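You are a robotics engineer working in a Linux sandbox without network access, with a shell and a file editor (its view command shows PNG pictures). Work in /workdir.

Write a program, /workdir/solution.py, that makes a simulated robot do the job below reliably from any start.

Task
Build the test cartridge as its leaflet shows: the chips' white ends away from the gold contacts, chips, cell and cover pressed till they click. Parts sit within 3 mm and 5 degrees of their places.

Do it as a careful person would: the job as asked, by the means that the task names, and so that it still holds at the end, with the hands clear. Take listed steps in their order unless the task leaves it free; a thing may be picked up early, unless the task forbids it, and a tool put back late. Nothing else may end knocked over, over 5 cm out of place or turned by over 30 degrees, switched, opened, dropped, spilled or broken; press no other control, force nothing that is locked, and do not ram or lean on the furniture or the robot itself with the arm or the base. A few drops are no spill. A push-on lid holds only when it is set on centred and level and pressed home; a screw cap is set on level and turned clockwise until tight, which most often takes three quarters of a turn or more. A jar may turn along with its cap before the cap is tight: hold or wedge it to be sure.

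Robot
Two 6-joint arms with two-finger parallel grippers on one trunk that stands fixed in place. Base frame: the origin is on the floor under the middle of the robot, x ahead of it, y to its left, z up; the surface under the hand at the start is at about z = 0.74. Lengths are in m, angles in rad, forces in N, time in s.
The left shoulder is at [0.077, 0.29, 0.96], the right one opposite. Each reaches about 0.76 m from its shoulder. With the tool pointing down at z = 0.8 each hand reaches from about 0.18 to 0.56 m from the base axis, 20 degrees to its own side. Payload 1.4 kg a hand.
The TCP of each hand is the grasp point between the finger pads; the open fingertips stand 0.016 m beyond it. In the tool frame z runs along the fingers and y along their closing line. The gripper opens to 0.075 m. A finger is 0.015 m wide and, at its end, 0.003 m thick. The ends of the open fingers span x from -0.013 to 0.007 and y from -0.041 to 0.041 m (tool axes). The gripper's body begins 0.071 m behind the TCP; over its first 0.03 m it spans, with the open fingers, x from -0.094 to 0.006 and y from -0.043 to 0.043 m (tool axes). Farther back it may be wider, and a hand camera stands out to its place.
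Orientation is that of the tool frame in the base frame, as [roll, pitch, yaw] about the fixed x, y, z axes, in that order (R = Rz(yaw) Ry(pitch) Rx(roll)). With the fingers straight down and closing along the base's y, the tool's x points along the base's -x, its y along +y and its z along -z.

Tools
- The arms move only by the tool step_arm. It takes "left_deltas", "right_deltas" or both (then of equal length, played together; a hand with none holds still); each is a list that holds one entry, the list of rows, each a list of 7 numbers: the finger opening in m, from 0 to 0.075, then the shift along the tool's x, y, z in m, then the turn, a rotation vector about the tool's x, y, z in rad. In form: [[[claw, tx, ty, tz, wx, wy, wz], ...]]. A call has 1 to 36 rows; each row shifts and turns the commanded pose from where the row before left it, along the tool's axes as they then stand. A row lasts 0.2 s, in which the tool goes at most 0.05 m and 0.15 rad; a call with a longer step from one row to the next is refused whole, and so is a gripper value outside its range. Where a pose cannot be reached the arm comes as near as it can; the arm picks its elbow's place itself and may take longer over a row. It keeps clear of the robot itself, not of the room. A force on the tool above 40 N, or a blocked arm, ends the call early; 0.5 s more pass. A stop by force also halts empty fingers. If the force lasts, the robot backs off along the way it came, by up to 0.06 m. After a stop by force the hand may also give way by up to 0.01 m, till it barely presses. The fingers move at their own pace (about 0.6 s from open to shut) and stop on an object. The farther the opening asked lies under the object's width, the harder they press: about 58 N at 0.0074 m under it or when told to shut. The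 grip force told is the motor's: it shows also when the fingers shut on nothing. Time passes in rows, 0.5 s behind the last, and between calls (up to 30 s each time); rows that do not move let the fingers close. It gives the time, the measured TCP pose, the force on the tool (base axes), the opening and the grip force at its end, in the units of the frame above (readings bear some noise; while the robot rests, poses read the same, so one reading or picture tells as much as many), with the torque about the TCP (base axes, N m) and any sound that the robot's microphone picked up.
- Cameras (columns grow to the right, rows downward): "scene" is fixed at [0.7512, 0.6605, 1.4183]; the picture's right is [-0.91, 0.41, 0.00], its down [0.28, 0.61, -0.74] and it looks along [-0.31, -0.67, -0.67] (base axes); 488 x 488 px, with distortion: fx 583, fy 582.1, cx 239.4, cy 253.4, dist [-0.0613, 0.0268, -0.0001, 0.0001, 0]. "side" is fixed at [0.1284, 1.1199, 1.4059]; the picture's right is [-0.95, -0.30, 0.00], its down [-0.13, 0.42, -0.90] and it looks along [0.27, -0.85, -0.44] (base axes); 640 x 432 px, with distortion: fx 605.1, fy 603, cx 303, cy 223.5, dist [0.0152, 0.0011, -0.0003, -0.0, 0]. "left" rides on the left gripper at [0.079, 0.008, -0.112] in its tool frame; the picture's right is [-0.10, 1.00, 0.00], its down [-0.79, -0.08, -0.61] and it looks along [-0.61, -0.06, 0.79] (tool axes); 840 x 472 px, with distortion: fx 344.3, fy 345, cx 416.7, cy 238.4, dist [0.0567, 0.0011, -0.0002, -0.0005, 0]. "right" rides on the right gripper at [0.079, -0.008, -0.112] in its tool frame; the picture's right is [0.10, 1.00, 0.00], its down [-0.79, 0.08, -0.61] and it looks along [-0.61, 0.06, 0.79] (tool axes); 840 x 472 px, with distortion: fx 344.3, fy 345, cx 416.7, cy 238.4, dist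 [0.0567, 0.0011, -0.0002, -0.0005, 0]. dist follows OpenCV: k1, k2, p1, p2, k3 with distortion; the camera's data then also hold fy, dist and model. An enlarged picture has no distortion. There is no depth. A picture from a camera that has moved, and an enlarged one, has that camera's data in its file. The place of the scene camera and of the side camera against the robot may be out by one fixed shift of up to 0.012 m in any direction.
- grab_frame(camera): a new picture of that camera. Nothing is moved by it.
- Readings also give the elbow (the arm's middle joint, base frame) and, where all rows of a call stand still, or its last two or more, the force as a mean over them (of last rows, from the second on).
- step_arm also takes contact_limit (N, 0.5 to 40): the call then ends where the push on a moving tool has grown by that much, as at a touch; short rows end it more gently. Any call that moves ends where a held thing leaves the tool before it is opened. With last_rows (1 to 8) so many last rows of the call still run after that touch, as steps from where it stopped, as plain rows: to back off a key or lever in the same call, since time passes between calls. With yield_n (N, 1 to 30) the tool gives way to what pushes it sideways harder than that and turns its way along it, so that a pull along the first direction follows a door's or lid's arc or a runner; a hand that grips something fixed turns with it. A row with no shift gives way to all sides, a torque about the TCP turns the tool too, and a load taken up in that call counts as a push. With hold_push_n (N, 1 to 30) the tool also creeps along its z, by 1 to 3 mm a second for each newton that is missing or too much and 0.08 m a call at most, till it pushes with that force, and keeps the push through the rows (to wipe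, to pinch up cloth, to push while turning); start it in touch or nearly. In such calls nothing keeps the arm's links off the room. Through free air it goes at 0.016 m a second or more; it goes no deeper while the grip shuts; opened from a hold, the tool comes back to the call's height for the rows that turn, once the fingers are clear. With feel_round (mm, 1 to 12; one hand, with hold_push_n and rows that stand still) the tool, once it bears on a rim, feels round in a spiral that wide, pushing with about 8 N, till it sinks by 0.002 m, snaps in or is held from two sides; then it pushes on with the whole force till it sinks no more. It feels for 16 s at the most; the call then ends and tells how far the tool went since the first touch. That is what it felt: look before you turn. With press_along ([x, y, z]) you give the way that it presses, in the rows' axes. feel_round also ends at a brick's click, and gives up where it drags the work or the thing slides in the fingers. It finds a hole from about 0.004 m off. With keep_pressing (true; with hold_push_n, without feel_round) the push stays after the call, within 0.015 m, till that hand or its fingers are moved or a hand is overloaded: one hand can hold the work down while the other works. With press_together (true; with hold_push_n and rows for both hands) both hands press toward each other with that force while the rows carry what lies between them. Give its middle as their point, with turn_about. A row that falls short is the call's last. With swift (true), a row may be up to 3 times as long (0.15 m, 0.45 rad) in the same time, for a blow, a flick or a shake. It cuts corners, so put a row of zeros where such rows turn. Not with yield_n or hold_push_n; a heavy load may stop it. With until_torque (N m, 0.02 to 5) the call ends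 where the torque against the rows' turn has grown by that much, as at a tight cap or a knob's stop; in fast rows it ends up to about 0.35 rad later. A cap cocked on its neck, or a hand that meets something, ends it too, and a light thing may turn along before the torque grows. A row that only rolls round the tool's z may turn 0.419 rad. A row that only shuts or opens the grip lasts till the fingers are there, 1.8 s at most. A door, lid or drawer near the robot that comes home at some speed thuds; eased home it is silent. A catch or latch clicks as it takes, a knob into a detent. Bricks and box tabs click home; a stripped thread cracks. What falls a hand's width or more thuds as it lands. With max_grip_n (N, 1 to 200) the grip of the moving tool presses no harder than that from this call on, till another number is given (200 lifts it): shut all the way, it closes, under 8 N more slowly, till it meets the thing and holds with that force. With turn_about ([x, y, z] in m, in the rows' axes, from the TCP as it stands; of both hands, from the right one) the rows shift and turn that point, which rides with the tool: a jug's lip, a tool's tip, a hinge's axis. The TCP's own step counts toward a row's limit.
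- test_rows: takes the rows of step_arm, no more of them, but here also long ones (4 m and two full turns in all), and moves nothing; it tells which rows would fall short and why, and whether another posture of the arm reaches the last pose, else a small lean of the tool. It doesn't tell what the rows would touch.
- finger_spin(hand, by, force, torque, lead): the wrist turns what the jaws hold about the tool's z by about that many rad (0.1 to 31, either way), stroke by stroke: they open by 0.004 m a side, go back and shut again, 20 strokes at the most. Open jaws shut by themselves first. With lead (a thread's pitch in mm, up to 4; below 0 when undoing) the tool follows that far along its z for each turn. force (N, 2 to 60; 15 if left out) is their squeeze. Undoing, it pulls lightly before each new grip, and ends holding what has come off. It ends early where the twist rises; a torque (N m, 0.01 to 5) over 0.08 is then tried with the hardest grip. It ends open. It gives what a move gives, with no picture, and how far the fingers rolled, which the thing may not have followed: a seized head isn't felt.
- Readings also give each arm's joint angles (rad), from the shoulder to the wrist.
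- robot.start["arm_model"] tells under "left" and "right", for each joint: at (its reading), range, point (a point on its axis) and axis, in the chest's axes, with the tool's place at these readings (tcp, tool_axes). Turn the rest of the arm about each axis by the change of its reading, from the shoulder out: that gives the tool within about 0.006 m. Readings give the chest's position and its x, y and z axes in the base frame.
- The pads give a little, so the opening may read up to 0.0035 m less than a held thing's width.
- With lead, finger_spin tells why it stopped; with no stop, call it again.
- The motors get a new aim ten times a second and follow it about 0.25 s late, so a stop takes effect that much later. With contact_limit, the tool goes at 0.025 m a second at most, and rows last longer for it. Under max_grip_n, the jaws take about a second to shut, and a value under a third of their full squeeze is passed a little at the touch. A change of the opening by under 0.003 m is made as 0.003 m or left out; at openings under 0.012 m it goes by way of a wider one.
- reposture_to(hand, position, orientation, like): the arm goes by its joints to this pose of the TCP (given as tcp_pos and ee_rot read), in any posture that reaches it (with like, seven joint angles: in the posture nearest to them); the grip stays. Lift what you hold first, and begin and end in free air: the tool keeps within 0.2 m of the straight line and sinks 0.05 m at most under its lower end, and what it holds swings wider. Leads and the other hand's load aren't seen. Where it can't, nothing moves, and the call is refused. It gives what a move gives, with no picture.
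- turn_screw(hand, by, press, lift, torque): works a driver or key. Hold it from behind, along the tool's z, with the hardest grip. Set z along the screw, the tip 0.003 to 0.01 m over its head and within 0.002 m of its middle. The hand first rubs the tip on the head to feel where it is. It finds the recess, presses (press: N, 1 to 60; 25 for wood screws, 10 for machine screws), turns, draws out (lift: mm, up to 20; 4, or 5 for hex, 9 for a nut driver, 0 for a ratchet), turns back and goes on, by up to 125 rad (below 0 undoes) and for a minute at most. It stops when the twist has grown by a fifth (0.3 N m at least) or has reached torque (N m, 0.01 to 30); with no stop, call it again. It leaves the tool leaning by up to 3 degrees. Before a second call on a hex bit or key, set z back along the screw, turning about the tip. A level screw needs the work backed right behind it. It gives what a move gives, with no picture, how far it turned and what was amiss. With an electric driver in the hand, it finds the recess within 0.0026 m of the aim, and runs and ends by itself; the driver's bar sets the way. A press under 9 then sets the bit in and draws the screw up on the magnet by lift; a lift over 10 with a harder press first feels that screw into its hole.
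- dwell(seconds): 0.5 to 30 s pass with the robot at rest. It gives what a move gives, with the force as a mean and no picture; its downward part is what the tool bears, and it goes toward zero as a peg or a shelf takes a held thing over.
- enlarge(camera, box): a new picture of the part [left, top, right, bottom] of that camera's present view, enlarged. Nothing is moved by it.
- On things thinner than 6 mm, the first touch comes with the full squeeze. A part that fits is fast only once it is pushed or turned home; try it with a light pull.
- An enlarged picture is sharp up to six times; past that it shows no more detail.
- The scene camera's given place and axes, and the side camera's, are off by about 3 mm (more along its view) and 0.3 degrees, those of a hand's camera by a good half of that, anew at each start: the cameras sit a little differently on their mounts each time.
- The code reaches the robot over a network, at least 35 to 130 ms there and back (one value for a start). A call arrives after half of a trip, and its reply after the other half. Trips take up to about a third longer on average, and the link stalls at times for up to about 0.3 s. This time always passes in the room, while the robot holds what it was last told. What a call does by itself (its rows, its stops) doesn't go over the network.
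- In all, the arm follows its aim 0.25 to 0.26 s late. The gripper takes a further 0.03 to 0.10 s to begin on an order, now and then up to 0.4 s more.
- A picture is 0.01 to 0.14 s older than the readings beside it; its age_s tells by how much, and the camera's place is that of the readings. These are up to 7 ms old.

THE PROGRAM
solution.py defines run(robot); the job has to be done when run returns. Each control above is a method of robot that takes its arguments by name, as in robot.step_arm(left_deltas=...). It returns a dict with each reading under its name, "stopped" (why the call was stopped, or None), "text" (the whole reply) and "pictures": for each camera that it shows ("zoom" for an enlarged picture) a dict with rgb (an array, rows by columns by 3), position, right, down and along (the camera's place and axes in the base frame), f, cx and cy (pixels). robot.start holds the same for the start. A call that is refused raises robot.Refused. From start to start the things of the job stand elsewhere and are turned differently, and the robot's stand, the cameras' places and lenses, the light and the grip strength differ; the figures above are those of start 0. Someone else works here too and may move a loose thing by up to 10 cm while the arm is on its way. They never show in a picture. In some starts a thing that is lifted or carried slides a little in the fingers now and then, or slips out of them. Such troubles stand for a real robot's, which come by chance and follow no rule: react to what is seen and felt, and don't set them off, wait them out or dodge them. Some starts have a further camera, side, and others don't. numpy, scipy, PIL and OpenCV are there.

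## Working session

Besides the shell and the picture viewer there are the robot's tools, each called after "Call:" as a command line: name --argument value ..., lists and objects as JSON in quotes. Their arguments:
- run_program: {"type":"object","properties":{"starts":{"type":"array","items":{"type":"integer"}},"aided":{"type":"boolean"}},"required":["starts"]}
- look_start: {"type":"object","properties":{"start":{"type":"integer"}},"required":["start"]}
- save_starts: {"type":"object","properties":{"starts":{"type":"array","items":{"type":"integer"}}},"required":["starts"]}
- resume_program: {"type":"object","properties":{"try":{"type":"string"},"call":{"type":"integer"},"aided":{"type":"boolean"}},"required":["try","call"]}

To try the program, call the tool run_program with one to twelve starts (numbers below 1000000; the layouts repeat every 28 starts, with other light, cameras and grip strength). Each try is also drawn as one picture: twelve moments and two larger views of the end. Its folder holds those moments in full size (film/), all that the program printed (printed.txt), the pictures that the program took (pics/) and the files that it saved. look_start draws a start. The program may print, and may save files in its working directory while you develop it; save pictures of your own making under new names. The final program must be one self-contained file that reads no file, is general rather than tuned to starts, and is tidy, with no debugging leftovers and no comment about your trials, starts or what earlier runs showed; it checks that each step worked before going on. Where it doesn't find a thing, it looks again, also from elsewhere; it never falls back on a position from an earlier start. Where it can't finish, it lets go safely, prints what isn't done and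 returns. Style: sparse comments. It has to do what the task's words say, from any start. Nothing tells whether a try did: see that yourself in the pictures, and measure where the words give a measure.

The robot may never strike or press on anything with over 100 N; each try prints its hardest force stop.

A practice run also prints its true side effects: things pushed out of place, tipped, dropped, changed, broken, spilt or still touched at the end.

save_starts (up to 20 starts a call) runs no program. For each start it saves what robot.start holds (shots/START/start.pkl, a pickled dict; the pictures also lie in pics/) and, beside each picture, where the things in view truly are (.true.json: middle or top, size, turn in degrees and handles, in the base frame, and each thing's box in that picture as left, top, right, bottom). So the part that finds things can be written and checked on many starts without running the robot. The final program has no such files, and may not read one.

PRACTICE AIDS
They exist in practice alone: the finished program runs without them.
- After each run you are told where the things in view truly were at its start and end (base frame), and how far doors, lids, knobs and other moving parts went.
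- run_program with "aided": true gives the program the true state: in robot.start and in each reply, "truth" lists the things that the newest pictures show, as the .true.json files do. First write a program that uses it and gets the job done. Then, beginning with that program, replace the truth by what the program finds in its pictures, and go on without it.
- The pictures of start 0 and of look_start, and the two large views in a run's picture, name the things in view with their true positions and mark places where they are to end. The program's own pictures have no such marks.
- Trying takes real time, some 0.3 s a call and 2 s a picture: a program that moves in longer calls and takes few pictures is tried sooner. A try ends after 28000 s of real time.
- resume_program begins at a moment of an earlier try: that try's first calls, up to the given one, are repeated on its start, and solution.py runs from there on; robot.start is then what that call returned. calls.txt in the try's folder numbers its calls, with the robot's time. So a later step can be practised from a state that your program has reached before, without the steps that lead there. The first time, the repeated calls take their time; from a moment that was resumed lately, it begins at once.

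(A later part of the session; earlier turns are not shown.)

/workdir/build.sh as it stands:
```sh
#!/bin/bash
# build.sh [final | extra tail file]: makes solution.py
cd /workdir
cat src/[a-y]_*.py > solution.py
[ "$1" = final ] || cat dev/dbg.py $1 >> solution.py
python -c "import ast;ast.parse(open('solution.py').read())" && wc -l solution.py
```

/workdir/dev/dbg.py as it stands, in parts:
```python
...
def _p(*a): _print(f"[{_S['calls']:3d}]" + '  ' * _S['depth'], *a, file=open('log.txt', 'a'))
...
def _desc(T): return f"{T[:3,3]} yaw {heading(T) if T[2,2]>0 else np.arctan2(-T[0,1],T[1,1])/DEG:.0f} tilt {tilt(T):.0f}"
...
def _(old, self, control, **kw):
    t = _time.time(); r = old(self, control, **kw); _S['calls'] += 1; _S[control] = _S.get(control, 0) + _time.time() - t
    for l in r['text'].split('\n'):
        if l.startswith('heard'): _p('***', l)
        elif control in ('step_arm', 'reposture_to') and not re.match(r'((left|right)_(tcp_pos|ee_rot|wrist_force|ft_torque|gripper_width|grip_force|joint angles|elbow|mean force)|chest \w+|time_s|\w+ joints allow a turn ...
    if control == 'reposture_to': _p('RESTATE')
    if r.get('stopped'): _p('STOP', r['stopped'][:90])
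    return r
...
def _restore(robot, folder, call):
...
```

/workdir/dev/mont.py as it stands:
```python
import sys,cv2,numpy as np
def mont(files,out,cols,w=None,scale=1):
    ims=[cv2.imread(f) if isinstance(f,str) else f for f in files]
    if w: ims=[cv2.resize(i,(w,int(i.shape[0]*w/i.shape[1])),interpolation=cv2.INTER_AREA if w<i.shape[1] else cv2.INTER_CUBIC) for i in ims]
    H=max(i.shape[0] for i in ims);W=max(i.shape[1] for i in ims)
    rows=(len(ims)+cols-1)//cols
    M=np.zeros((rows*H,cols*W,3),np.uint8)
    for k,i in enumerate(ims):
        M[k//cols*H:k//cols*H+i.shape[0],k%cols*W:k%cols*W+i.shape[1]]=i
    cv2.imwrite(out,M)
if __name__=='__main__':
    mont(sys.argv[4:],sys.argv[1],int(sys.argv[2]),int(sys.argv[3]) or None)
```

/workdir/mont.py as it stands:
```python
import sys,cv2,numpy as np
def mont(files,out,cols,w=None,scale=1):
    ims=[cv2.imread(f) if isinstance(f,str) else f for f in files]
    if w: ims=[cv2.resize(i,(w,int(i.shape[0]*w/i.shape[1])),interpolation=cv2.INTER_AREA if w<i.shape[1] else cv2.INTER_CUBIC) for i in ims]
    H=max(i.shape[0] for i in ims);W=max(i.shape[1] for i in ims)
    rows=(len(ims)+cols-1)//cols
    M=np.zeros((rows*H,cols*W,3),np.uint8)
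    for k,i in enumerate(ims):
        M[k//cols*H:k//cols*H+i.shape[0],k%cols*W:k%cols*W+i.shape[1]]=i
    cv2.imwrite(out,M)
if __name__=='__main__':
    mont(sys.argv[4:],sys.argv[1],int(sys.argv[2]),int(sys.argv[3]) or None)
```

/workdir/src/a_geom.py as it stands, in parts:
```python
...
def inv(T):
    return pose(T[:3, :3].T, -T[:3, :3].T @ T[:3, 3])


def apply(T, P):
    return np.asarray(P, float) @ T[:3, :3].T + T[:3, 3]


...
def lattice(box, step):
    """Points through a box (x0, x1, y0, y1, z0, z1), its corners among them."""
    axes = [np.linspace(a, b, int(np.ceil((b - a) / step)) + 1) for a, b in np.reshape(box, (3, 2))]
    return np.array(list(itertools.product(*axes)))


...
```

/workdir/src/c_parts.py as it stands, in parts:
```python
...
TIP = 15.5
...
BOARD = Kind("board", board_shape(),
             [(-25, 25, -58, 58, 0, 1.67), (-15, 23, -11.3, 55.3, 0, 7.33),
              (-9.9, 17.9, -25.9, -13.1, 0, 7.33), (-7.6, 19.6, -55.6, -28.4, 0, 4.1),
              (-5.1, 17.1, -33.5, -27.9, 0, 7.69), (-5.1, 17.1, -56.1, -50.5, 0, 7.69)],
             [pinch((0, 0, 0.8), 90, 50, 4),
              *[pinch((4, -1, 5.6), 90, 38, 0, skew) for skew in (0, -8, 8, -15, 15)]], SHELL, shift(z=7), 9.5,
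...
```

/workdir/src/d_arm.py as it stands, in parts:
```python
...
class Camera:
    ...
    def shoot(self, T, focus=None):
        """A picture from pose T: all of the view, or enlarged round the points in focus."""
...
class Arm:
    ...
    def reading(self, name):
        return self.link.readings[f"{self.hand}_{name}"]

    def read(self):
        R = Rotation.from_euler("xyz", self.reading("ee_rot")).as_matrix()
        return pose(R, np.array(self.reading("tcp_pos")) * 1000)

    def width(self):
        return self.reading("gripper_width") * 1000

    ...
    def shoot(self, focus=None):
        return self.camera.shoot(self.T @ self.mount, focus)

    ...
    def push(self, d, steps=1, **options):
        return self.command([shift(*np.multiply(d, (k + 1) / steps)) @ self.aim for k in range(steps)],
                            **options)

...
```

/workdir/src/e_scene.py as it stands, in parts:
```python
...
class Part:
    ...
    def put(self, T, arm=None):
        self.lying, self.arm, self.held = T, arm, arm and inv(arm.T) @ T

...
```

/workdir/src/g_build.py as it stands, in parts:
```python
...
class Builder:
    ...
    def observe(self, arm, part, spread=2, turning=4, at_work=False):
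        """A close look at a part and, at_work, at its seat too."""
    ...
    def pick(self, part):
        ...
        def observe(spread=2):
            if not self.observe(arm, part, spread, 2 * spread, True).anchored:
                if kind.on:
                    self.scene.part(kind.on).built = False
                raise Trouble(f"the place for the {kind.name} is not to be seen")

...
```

Call:
resume_program --try "039_start22" --call 170

```text
start 22: the program ran to its end; ended at 369 s after 93 calls; force stops 0; side effects: tc program is still touched; picture: runs/041_start22/film.png
truly, at the start (base frame, m): cartridge board middle [0.573, 0.255, 0.767], turned -90.0 degrees; program chip middle [0.529, 0.379, 0.745], turned -86.0 degrees; picture chip middle [0.438, 0.075, 0.756], turned -73.0 degrees; memory chip middle [0.652, 0.279, 0.745], turned 131.0 degrees; logic chip middle [0.48, -0.055, 0.763], turned -90.0 degrees; coin cell middle [0.48, -0.125, 0.763], turned -90.0 degrees; cartridge cover middle [0.593, -0.127, 0.761], turned -113.0 degrees
truly, at the end (base frame, m): cartridge board middle [0.511, 0.069, 0.762], turned -90.0 degrees; program chip middle [0.515, 0.115, 0.777], turned -90.0 degrees; picture chip middle [0.515, 0.091, 0.765], turned -90.0 degrees; memory chip middle [0.652, 0.279, 0.745], turned 131.0 degrees; logic chip middle [0.48, -0.055, 0.763], turned -90.0 degrees; coin cell middle [0.48, -0.125, 0.763], turned -90.0 degrees; cartridge cover middle [0.593, -0.127, 0.761], turned -113.0 degrees; cartridge bottom shell middle [0.51, 0.07, 0.757], turned -90.0 degrees; cartridge kit board middle [0.525, 0.07, 0.751], turned -90.0 degrees; cartridge leaflet middle [0.766, 0.065, 0.873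], turned -91.0 degrees
```

```bash
cd /workdir; cut -c1-300 runs/041_start22/log.txt
```

```text
[191] A mean [0.7 1.8 2.1 0.3 0.4 0.8] std x10 [7.  3.  7.4 7.6 4.8 7.9]
[191] [[ 1.  -0.2  1.7 -0.6  1.4  0.4  0.9  1.2  0.6]
 [ 2.1  1.6  1.3  2.   2.   1.3  1.9  2.   1.8]]
[209] B mean [ 0.4  1.8  1.9 -0.   0.1  0.9] std x10 [4.3 3.9 3.1 4.8 3.6 3.1]
[209] [[ 0.5  0.7  0.6  0.7 -0.6  0.7  0.1 -0.1  0.7]
 [ 1.6  1.8  1.9  2.4  2.5  1.4  2.   1.2  1.8]]
[227] C mean [0.5 1.7 1.8 0.1 0.2 0.7] std x10 [5.6 4.4 6.2 5.8 3.6 5.1]
[227] [[-0.1  0.5  1.3 -0.1  0.6  0.9  0.   0.2  1.5]
 [ 2.   0.9  1.3  1.3  2.1  1.9  1.5  2.4  1.5]]
[245] D mean [ 0.2  1.3  2.2 -0.1  0.1  1. ] std x10 [6.4 2.8 3.4 6.2 4.6 3.8]
[245] [[ 0.4  0.3 -0.3 -0.2 -0.5 -0.3  1.3 -0.3  1.2]
 [ 1.7  1.8  1.6  1.2  1.3  1.2  1.   1.   1.3]]
[263] E mean [ 0.2  1.1  2.1 -0.1  0.2  0.9] std x10 [4.8 3.1 3.3 6.  3.4 3. ]
[263] [[ 0.2  1.   0.9  0.2 -0.3  0.5 -0.4  0.4 -0.4]
 [ 1.   0.8  0.7  0.8  1.6  1.4  1.5  1.   1.1]]
```

```bash
cd /workdir; rm -f view/a.png; python mont.py view/a.png 3 560 runs/039_start0/o093_*.jpg runs/039_start0/o094_*.jpg runs/039_start22/o045_*.jpg runs/039_start22/o047_*.jpg runs/039_start11/o029_*.jpg runs/034_start12/o045_*.jpg; ls runs/039_start0/o09*
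```

```text
runs/039_start0/o091_1.jpg
runs/039_start0/o093_2.jpg
runs/039_start0/o094_3.jpg
```

View /workdir/view/a.png

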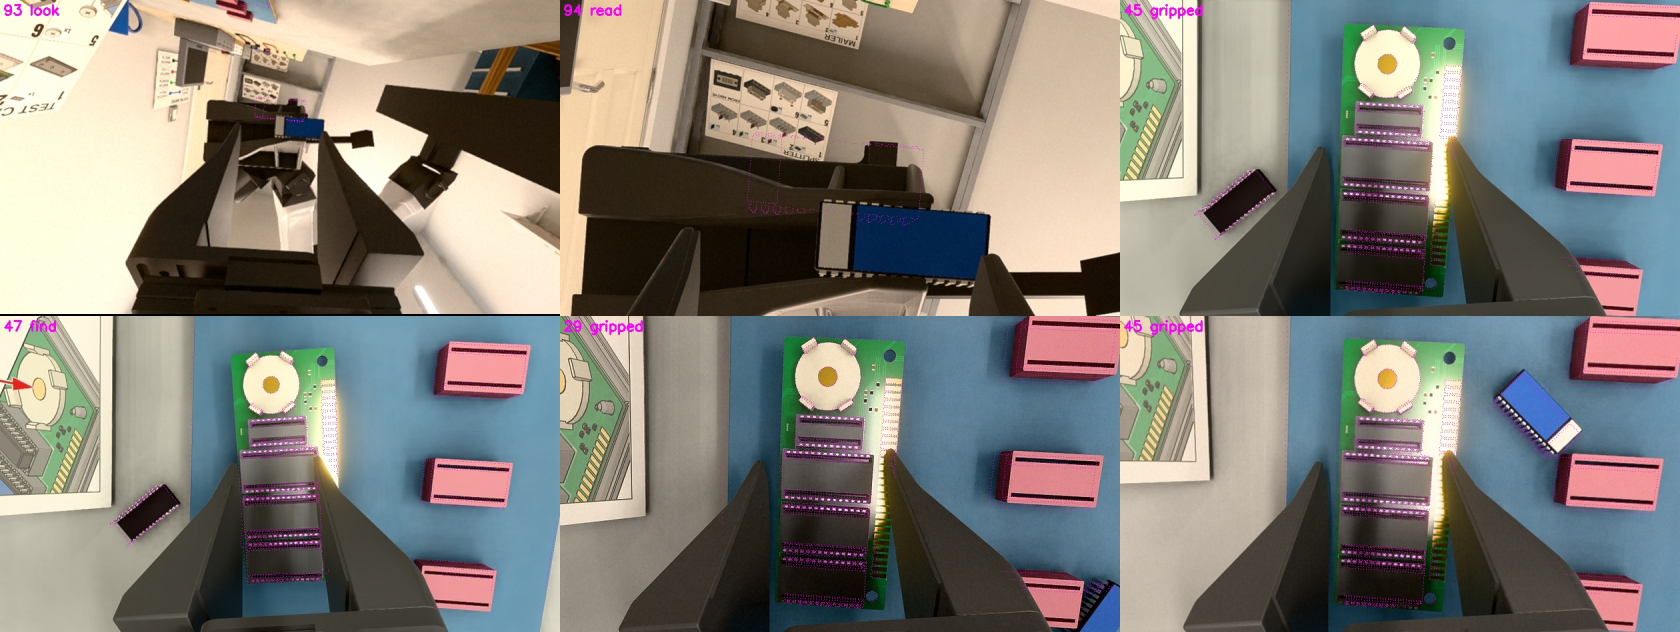

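```bash
cd /workdir; ls runs/039_start22/s0*.pkl; cat > /tmp/tail.py <<'E'
def run(robot):
    b = _restore(robot, '039_start22', 33); sc = b.scene
    part = sc.part(BOARD)
    class Stop(Exception): pass
    old = Builder.close_on
    def co(self, arm, part, G, width, back):
        _p('G', _desc(G), apply(G, [[0, 0, TIP], [6.15, 0, 14.55], [-5.9, 0, 14.55]]).ravel())
        old(self, arm, part, G, width, back); part.put(part.T, arm); raise Stop
    Builder.close_on = co
    try: b.pick(part)
    except Stop: pass
    arm = part.arm
    for k in range(6):
        pic = arm.shoot(apply(arm.T, lattice((-25, 15, -30, 30, 0, 15), 100))); cv2.imwrite(f'p{k:02d}.jpg', pic.rgb[:, :, ::-1])
        b.observe(arm, part, 2.5, 6)
        _p(arm.width(), arm.reading('grip_force'), np.array(arm.reading('wrist_force')), arm.read()[:3, 3], 'tool in board', _desc(inv(part.held)), apply(inv(part.held), [[6.15, 0, 14.55], [-5.9, 0, 14.55]]).ravel())
        arm.push([0, 0, 5], 1)
E
./build.sh /tmp/tail.py
```

```text
runs/039_start22/s033.pkl
runs/039_start22/s047.pkl
runs/039_start22/s048.pkl
runs/039_start22/s059.pkl
runs/039_start22/s071.pkl
runs/039_start22/s085.pkl
runs/039_start22/s097.pkl
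2278 solution.py
```

Call:
resume_program --try "039_start22" --call 33

```text
start 22: the program ran to its end; ended at 90 s after 32 calls; force stops 0; side effects: none; picture: runs/042_start22/film.png
truly, at the start (base frame, m): cartridge board middle [0.573, 0.255, 0.767], turned -90.0 degrees; program chip middle [0.529, 0.379, 0.745], turned -86.0 degrees; picture chip middle [0.438, 0.075, 0.756], turned -73.0 degrees; memory chip middle [0.652, 0.279, 0.745], turned 131.0 degrees; logic chip middle [0.48, -0.055, 0.763], turned -90.0 degrees; coin cell middle [0.48, -0.125, 0.763], turned -90.0 degrees; cartridge cover middle [0.593, -0.127, 0.761], turned -113.0 degrees
truly, at the end (base frame, m): cartridge board middle [0.573, 0.251, 0.767], turned -82.0 degrees; program chip middle [0.529, 0.379, 0.745], turned -86.0 degrees; picture chip middle [0.438, 0.075, 0.756], turned -73.0 degrees; memory chip middle [0.652, 0.279, 0.745], turned 131.0 degrees; logic chip middle [0.48, -0.055, 0.763], turned -90.0 degrees; coin cell middle [0.48, -0.125, 0.763], turned -90.0 degrees; cartridge cover middle [0.593, -0.127, 0.761], turned -113.0 degrees; cartridge kit board middle [0.525, 0.07, 0.751], turned -90.0 degrees; cartridge bottom shell middle [0.51, 0.07, 0.757], turned -90.0 degrees; cartridge leaflet middle [0.766, 0.065, 0.873], turned -91.0 degrees; pen pot middle [0.92, 0.46, 0.789], turned 90.0 degrees; mug middle [0.87, 0.59, 0.787], turned 130.0 degrees
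```

```bash
cd /workdir; cut -c1-300 runs/042_start22/log.txt; rm -f view/a.png; python mont.py view/a.png 3 560 runs/042_start22/p0*.jpg
```

```text
[ 33] PICK board [556.4 253.7 763.4] yaw -0 tilt 0 t=64 real=49
[ 35]   look left wide [ 0.8 -8.  -2.8  1.1  0.6  0.5] 0.91 246
[ 38]   G [ 3.6  1.7 20.2] yaw 98 tilt 150 [  4.7  -6.    6.8   5.4 -10.8  10.7   3.9  -0.5   4.6]
[ 38]   close left w 40.0 [559.1 255.1 782.4] yaw 98 tilt 150
[ 44]   home 3 [0.7 1.  1.5] [-1.3  0.4 -0. ] [ 0.5  0.7  0.4 -0.1  0.1 -0.1] look 0.91
[ 47]   gripped 37.4 [ 0.4  0.6  0.5 -0.5 -0.1 -0.1]
[ 49] find board True [ 0.8 -2.7  0.6 -0.   0.3  8.8] 0.71 1333
[ 49] 37.400000000000006 21.8 [ 5.3  0.5 -0.3] [576.4 262.7 792. ] tool in board [ 3.8  4.5 20.2] yaw 89 tilt 149 [ 3.7 -8.2 10.8  3.9  2.1  4.7]
[ 52] 37.400000000000006 21.4 [ 1.9  0.6 -1.6] [576.  262.1 794.7] tool in board [ 3.8  4.5 20.2] yaw 89 tilt 149 [ 3.7 -8.2 10.8  3.9  2.2  4.7]
[ 55] 37.400000000000006 21.0 [ 0.3 -1.1 -1. ] [577.  262.6 798.6] tool in board [ 3.8  4.5 20.2] yaw 89 tilt 149 [ 3.7 -8.2 10.8  3.9  2.2  4.7]
[ 58] find board True [ -1.5  -0.7 -11.4  -0.2   0.2  -0.7] 0.72 1275
[ 58] 33.7 0.0 [ 0.1  0.  -1.4] [577.2 261.4 803.9] tool in board [ 5.2  4.9 31.6] yaw 90 tilt 150 [ 5.2 -7.7 22.2  5.3  2.7 16.1]
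[ 59] TEXT stopped in row 1 (left hand): the held thing left the tool; the commanded pose is now the measured one
[ 59] STOP stopped in row 1 (left hand): the held thing left the tool; the commanded pose is now the 
[ 61] find board True [ 0.1  0.1 -1.5  0.6 -0.5  0. ] 0.54 631
[ 61] 0.0 36.8 [ 2.   0.8 -1.6] [576.9 262.4 805.9] tool in board [ 5.3  5.1 33. ] yaw 90 tilt 149 [ 5.3 -7.6 23.7  5.3  2.7 17.5]
[ 64] find board True [ 0.3  0.  -4.5 -0.3 -0.1  0. ] 0.56 647
[ 64] 0.0 36.1 [ 7.6  1.9 -2.4] [576.8 262.4 810.7] tool in board [ 5.1  5.  37.6] yaw 90 tilt 149 [ 5.  -7.7 28.2  5.   2.6 22.1]
```

View /workdir/view/a.png

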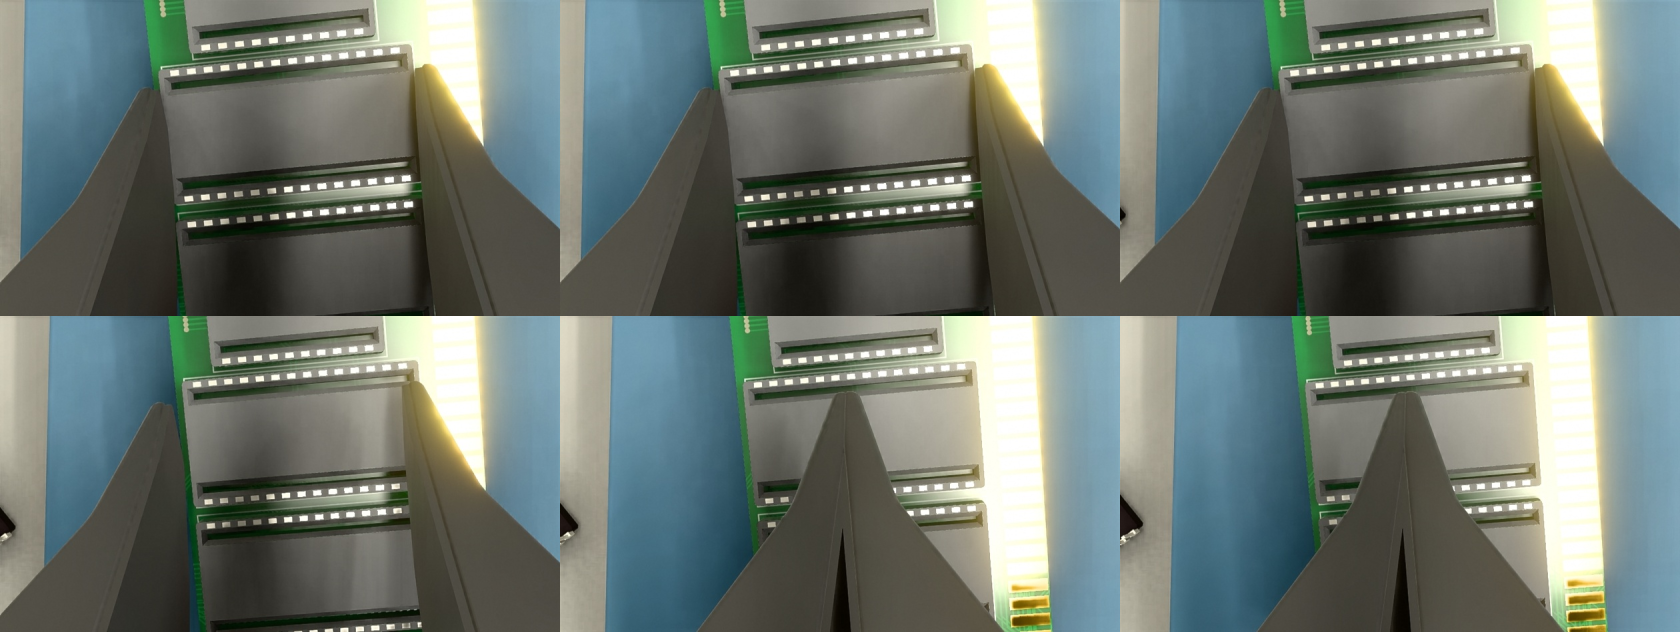

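```bash
cd /workdir && ./build.sh && wc -l src/*.py solution.py && cat src/a_geom.py src/d_arm.py
```

```text
2261 solution.py
   171 src/a_geom.py
   336 src/b_vision.py
   282 src/c_parts.py
   224 src/d_arm.py
   392 src/e_scene.py
   234 src/f_plan.py
   468 src/g_build.py
  2261 solution.py
  4368 total
"""Builds the test cartridge: board, three big chips, logic chip, coin cell, cover.

Lengths are in mm inside this file. Every thing has a small polygon model; fitting these
models to the edges in the pictures tells where the things and the hands truly are.
"""
import contextlib
import itertools
import re

import cv2
import numpy as np
from scipy.spatial import cKDTree
from scipy.spatial.transform import Rotation

DEG = np.pi / 180
HANDS = {"left": 1, "right": -1}


# ---------------------------------------------------------------- poses

def pose(R=None, p=(0, 0, 0)):
    T = np.eye(4)
    if R is not None:
        T[:3, :3] = R
    T[:3, 3] = p
    return T


def shift(x=0, y=0, z=0):
    return pose(p=(x, y, z))


def rot(v):
    return cv2.Rodrigues(np.asarray(v, float))[0]


def turn(x=0, y=0, z=0):
    return pose(rot(np.array([x, y, z]) * DEG))


def rotvec(T):
    return Rotation.from_matrix(T[:3, :3]).as_rotvec()


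def inv(T):
    return pose(T[:3, :3].T, -T[:3, :3].T @ T[:3, 3])


def apply(T, P):
    return np.asarray(P, float) @ T[:3, :3].T + T[:3, 3]


def nudged(T, d):
    """T shifted by d[:3] and turned about its own origin by d[3:] degrees, in outer axes."""
    return pose(rot(np.asarray(d[3:]) * DEG) @ T[:3, :3], T[:3, 3] + d[:3])


def gap(A, B):
    """The nudge that takes A to B."""
    return np.r_[B[:3, 3] - A[:3, 3], rotvec(B @ inv(A)) / DEG]


def norm(v):
    return float(np.linalg.norm(v))


def heading(T):
    return np.arctan2(T[1, 0] - T[0, 1], T[0, 0] + T[1, 1]) / DEG


def tilt(T):
    return np.arccos(np.clip(T[2, 2], -1, 1)) / DEG


def levelled(T):
    return nudged(T, np.r_[0, 0, 0, np.cross(np.sign(T[2, 2]) * T[:3, 2], [0, 0, 1]) / DEG])


def swivelled(T, angles):
    """One pose or a stack of them, each turned about its own origin."""
    turned = turn(*angles) @ T
    turned[..., :3, 3] = T[..., :3, 3]
    return turned


def tool_pose(p, yaw=0, lean=0):
    """Fingers down, closing level; a positive lean points them away from the hand's camera."""
    return shift(*p) @ turn(z=yaw) @ turn(y=180 - lean)


def between(A, B, step, angle, least=1):
    d = gap(A, B)
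    n = max(least, int(np.ceil(max(norm(d[:3]) / step, norm(d[3:]) / angle))))
    return [nudged(A, d * k / n) for k in range(1, n + 1)]


# ---------------------------------------------------------------- boxes

def lattice(box, step):
    """Points through a box (x0, x1, y0, y1, z0, z1), its corners among them."""
    axes = [np.linspace(a, b, int(np.ceil((b - a) / step)) + 1) for a, b in np.reshape(box, (3, 2))]
    return np.array(list(itertools.product(*axes)))


def solids_at(T, boxes):
    return [(inv(T @ shift(*(b[::2] + b[1::2]) / 2)), (b[1::2] - b[::2]) / 2)
            for b in np.array(boxes, float)]


def clearance(clouds, solids):
    """How far each cloud of points stays from the solids. A gap in height counts 2.5 times."""
    P = np.moveaxis(clouds, -1, 0).reshape(3, -1).astype("f4")
    least = np.full(P.shape[1], 99, "f4")
    for T, half in solids:
        x, y, z = np.abs(T[:3, :3].astype("f4") @ P + T[:3, 3:].astype("f4")) - half[:, None].astype("f4")
        least = np.minimum(least, np.maximum(np.maximum(x, y), 2.5 * z))
    return least.reshape(clouds.shape[:-1]).min(-1)


# ---------------------------------------------------------------- arm kinematics

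JOINT_LOW = np.array([-2.583, -1.536, 0.035, -1.536, 0.035, -2.059])
JOINT_HIGH = np.array([3.019, 2.059, 3.054, 1.536, 3.107, 2.059])
JOINT_ZERO = np.array([0, 0, np.pi / 2, np.pi / 2, np.pi / 2, 0])
WRIST = np.array([-44, 0, -166.3, 1])  # in the tool's frame


def forward(hand, q):
    """The tool's pose, and a point and the axis of each joint."""
    s = HANDS[hand]
    points = np.array([[60, 0, 960], [80, 0, 960], [80, 0, 1224], [325, 0, 1284],
                       [325, 0, 1210], [325, 0, 1210]]) + [0, 300.0 * s, 0]
    axes = np.array([[0, 0, -s], [0, 1, 0], [0, 1, 0], [0, 1, 0], [s, 0, 0], [0, 0, s]], float)
    T, P, A = np.eye(4), [], []
    for p, a, angle in zip(points, axes, q - JOINT_ZERO):
        P.append(apply(T, p))
        A.append(T[:3, :3] @ a)
        R = rot(a * angle)
        T = T @ pose(R, p - R @ p)
    return T @ tool_pose((281, 300 * s, 1043.7)), np.array(P), np.array(A)


def joints_for(hand, T):
    """Joint angles for one tool pose or a stack of them; NaN where it is out of reach."""
    s = HANDS[hand]
    x, y, z = T[..., :3, 0], T[..., :3, 1], T[..., :3, 2]
    w = T[..., :3, :] @ WRIST - [60, 300 * s, 960]
    swing = np.arctan2(w[..., 1], w[..., 0])
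    across = np.stack([-np.sin(swing), np.cos(swing), 0 * swing], -1)
    pitch = np.arctan2(-z[..., 0] * np.cos(swing) - z[..., 1] * np.sin(swing), -z[..., 2])
    side = np.arcsin(np.clip((z * across).sum(-1), -1, 1))
    spin = np.arctan2(-(x * across).sum(-1), (y * across).sum(-1))
    out = np.hypot(w[..., 0], w[..., 1]) - 20 + 74 * np.sin(pitch)
    up = w[..., 2] + 74 * np.cos(pitch)
    upper, fore = 264, np.hypot(245, 60)
    c = (out ** 2 + up ** 2 - upper ** 2 - fore ** 2) / (2 * upper * fore)
    bend = np.arccos(np.where(np.abs(c) < 1, c, np.nan))
    q2 = np.arctan2(out, up) - np.arctan2(fore * np.sin(bend), upper + fore * np.cos(bend))
    q3 = bend + np.arctan2(60, 245)
    q4 = (pitch - q2 - q3) % (2 * np.pi) - np.pi
    return np.stack([-s * swing, q2, q3, q4, np.pi / 2 + s * side, s * spin], -1)


def ease(hand, T):
    """How far (rad) the arm stays from its joint limits and from being stretched out."""
    q = joints_for(hand, T)
    room = np.minimum(q - JOINT_LOW, JOINT_HIGH - q).min(-1)
    bend = q[..., 2] - 0.5
    return np.nan_to_num(np.minimum(room, 1.2 * bend * np.abs(bend)), nan=-1)


# ---------------------------------------------------------------- the robot

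class Link:
    """The robot's controls and its latest readings."""

    def __init__(self, robot):
        self.robot, self.readings, self.clicks = robot, dict(robot.start), 0

    def call(self, control, **arguments):
        reply = getattr(self.robot, control)(**arguments)
        self.readings.update(reply)
        self.clicks += bool(re.search("heard:.*(snap|click)", reply["text"]))
        return reply


class Camera:
    def __init__(self, link, name):
        self.link, self.name = link, name
        self.lens = link.robot.start["pictures"][name]
        self.first = Picture.of(self.lens)

    def shoot(self, T, focus=None):
        """A picture from pose T: all of the view, or enlarged round the points in focus."""
        if focus is None:
            shot = self.link.call("grab_frame", camera=self.name)["pictures"][self.name]
        else:
            C = apply(inv(T), focus)
            xy = (C[:, :2] / np.maximum(C[:, 2:], 20)).clip(-1.5, 1.5)
            if self.lens.get("dist") is not None:
                xy *= 1 + self.lens["dist"][0] * (xy ** 2).sum(1, keepdims=True)
            uv = xy * self.lens["f"] + [self.lens["cx"], self.lens["cy"]]
            size = np.array([self.first.w, self.first.h])
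            half = size / 2 * np.clip((np.ptp(uv, axis=0) / size).max(), 1 / 6, 0.99)
            middle = ((uv.min(0) + uv.max(0)) / 2).clip(half, size - half)
            box = np.r_[middle - half, middle + half].round(1).tolist()
            shot = self.link.call("enlarge", camera=self.name, box=box)["pictures"]["zoom"]
        pic = Picture.of(shot)
        pic.T, pic.camera = T, self.name
        return pic


class ArmError:
    """A Gaussian process over the arm's postures for how far the tool is from its reading."""

    PLAY = 0.12

    def __init__(self, hand):
        self.hand, self.sightings = hand, []

    def features(self, T):
        q = joints_for(self.hand, T)
        if np.isnan(q).any():
            q = joints_for(self.hand, shift(*(0.1 * ([60, 300 * HANDS[self.hand], 960] - T[:3, 3]))) @ T)
        q = np.nan_to_num(q)
        _, points, axes = forward(self.hand, q)
        J = np.c_[np.cross(axes, T[:3, 3] - points) * DEG, axes].T
        lever = np.linalg.norm(T[:2, 3] - points[:, :2], axis=1) / 400
        tool = np.kron(np.diag([2.0, 2.0]), T[:3, :3])
        frame = np.diag([8, 8, 4, 0.3, 0.3, 0.6])
        frame[:2, 5] = np.array([-T[1, 3], T[0, 3] - 500]) * 0.6 * DEG
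        return q, J, np.c_[0.7 * J, 0.7 * (J * lever)[:, 1:4], tool, frame]

    @staticmethod
    def kernel(a, b):
        near = np.exp(-0.5 * ((a[0] - b[0]) ** 2).sum() / 0.7 ** 2)
        return a[2] @ b[2].T + near * 0.25 ** 2 * a[1] @ b[1].T

    def learn(self, read, true, cov):
        f, error = self.features(read), gap(read, true)
        noise = cov + self.PLAY ** 2 * f[1] @ f[1].T + variance(0.2, 0.2, 0.05, 0.05)
        kept = [s for s in self.sightings for apart in [norm(s[0][0] - f[0])]
                if (apart > 0.08 or np.trace(s[2]) < 0.5 * np.trace(noise))
                and norm((s[1] - error) * [1, 1, 1, 3, 3, 3]) < 7 + 30 * apart]
        self.sightings = kept[-29:] + [(f, error, noise)]
        self.inverse = np.linalg.inv(np.block([
            [self.kernel(a[0], b[0]) + a[2] * (a is b) for b in self.sightings] for a in self.sightings]))

    def at(self, T):
        """The error to expect at the reading T, and its covariance."""
        f = self.features(T)
        cov = self.kernel(f, f) + self.PLAY ** 2 * f[1] @ f[1].T
        if not self.sightings:
            return np.zeros(6), cov
        K = np.hstack([self.kernel(f, s[0]) for s in self.sightings])
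        gain = K @ self.inverse
        return gain @ np.concatenate([s[1] for s in self.sightings]), cov - gain @ K.T


class Arm:
    """T is where the tool truly is, as far as known; aim is the pose last commanded."""

    SETTLING = 0.007  # rad a row: how fast the links take up a change in their errors

    def __init__(self, link, hand):
        self.link, self.hand = link, hand
        self.camera, self.error = Camera(link, hand), ArmError(hand)
        self.aim = self.T = self.read()
        self.claw = self.width()
        self.mount = inv(self.T) @ self.camera.first.T
        self.drift = np.zeros(6)  # the error to expect over the kit
        self.cut_short = self.adrift = False  # a move cut short leaves the robot's own aim in doubt

    def reading(self, name):
        return self.link.readings[f"{self.hand}_{name}"]

    def read(self):
        R = Rotation.from_euler("xyz", self.reading("ee_rot")).as_matrix()
        return pose(R, np.array(self.reading("tcp_pos")) * 1000)

    def width(self):
        return self.reading("gripper_width") * 1000

    def lift_force(self):
        return self.reading("wrist_force")[2]

    def shoot(self, focus=None):
        return self.camera.shoot(self.T @ self.mount, focus)

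    def calibrate(self):
        """Finds how the camera sits on the hand from the fingertips in its picture."""
        pic = self.camera.shoot(self.mount, lattice((-8, 8, -48, 48, -20, 20), 100))
        fit = fit_pose([pic], finger_bodies(np.eye(4), self.width(), 1), np.eye(4),
                       variance(1.6, 1.6, 0.1, 0.1), [], (5, 2, 1, 0.5))
        if fit.sure():
            self.mount = inv(fit.T) @ self.mount

    def ease(self, T):
        true = shift(*-self.drift[:3]) @ T
        return np.minimum(ease(self.hand, true), ease(self.hand, swivelled(true, -self.drift[3:])))

    def inward(self):
        """The level direction from the tool to the shoulder."""
        way = np.r_[[60, 300 * HANDS[self.hand]] - self.T[:2, 3], 0]
        return way / norm(way)

    def downward(self, spot):
        """The way to command for a push straight down on a spot.

        Under load the soft arm lets the fingertips run outward and away from the wrist.
        """
        aside = 0.25 * self.inward()[:2] + ((self.T @ WRIST)[:2] - spot[:2]) / 120
        return np.r_[aside * min(1, 0.6 / norm(aside)), -1]

    def doubt(self):
        return self.error.at(self.read())[1]

    def seen_at(self, T, cov):
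        self.error.learn(self.read(), T, cov)
        self.T = T
        self.drift = self.error.at(tool_pose((500, 100 * HANDS[self.hand], 800), 0, 20))[0]

    def reading_for(self, T):
        return nudged(T, -self.error.at(nudged(T, -self.error.at(T)[0]))[0])

    def follow(self, path, claw=None, **options):
        """Moves through true poses, one a row."""
        self.claw = self.claw if claw is None else claw
        first, last = gap(self.T, self.aim), gap(path[-1], self.reading_for(path[-1]))
        aims = [nudged(T, first + (last - first) * (k + 1) / len(path)) for k, T in enumerate(path)]
        return self.command(aims, **options)

    def settle(self, aim, back, detour):
        """Comes to an aim from the same side each time, so that the joints' play repeats."""
        aside = detour * (np.cross(self.inward(), [0, 0, 1]) + [0, 0, 0.75])
        start = shift(*back) @ aim
        rise = [shift(*back) @ self.aim] if gap(self.aim, start)[:3] @ back > 0 else []
        return self.command(rise + [shift(*aside) @ start, start, start, aim])

    def push(self, d, steps=1, **options):
        return self.command([shift(*np.multiply(d, (k + 1) / steps)) @ self.aim for k in range(steps)],
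                            **options)

    def bear(self, way, force, steps):
        """Pushes harder step by step, till the force is reached or something clicks."""
        clicks, rest = self.link.clicks, self.lift_force()
        for step in steps:
            stopped = self.push(step * way, 2)["stopped"]
            if stopped or self.link.clicks > clicks or self.lift_force() - rest > force:
                break

    def rows_to(self, aims):
        """Rows through the aims, slower where the arm is so stretched that its errors change fast."""
        poses, rows, owed = np.array([self.aim, *aims]), [], 0
        errors = joints_for(self.hand, swivelled(poses, self.drift[3:])) - joints_for(self.hand, poses)
        changes = np.nan_to_num(np.abs(np.diff(errors, axis=0)).max(1) / self.SETTLING, nan=4).clip(0, 12)
        for target, change in zip(aims, changes):
            steps = between(self.aim, target, 48, 8.3, max(1, int(owed + change - 2)))
            owed = max(0, owed + change - len(steps))
            for T in steps:
                d = inv(self.aim) @ T
                step = np.r_[(d[:3, 3] / 1000).round(4), rotvec(d).round(3)]
                rows.append([round(float(np.clip(self.claw, 0, 75)) / 1000, 4), *step.tolist()])
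                self.aim = self.aim @ pose(rot(step[3:]), step[:3] * 1000)
        return rows

    def command(self, aims, **options):
        rows, before = self.rows_to(aims), self.read()
        play = gap(before, self.T) - self.error.at(before)[0]
        for k in range(0, len(rows), 36):
            reply = self.link.call("step_arm", **{f"{self.hand}_deltas": [rows[k:k + 36]]}, **options)
            self.cut_short = bool(reply["stopped"]) or "out of reach" in reply["text"]
            if self.cut_short:
                self.aim, self.adrift = self.read(), True
                break
        play *= np.exp(-(norm(gap(before, self.read())[:3]) / 25) ** 2)
        self.T = nudged(self.read(), self.error.at(self.read())[0] + play)
        return reply

    def restate_aim(self):
        """In free air: makes the robot's aim the same as ours again."""
        with contextlib.suppress(self.link.robot.Refused):
            self.link.call("reposture_to", hand=self.hand, like=self.reading("joint angles"),
                           position=(self.aim[:3, 3] / 1000).tolist(),
                           orientation=Rotation.from_matrix(self.aim[:3, :3]).as_euler("xyz").tolist())
            self.T, self.adrift = nudged(self.read(), self.error.at(self.read())[0]), False

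    def go(self, T, claw=None, step=25, **options):
        return self.follow(between(self.T, T, step, 7), claw, **options)

    def grip(self, claw, **options):
        self.claw = claw
        return self.command([self.aim], **options)
```

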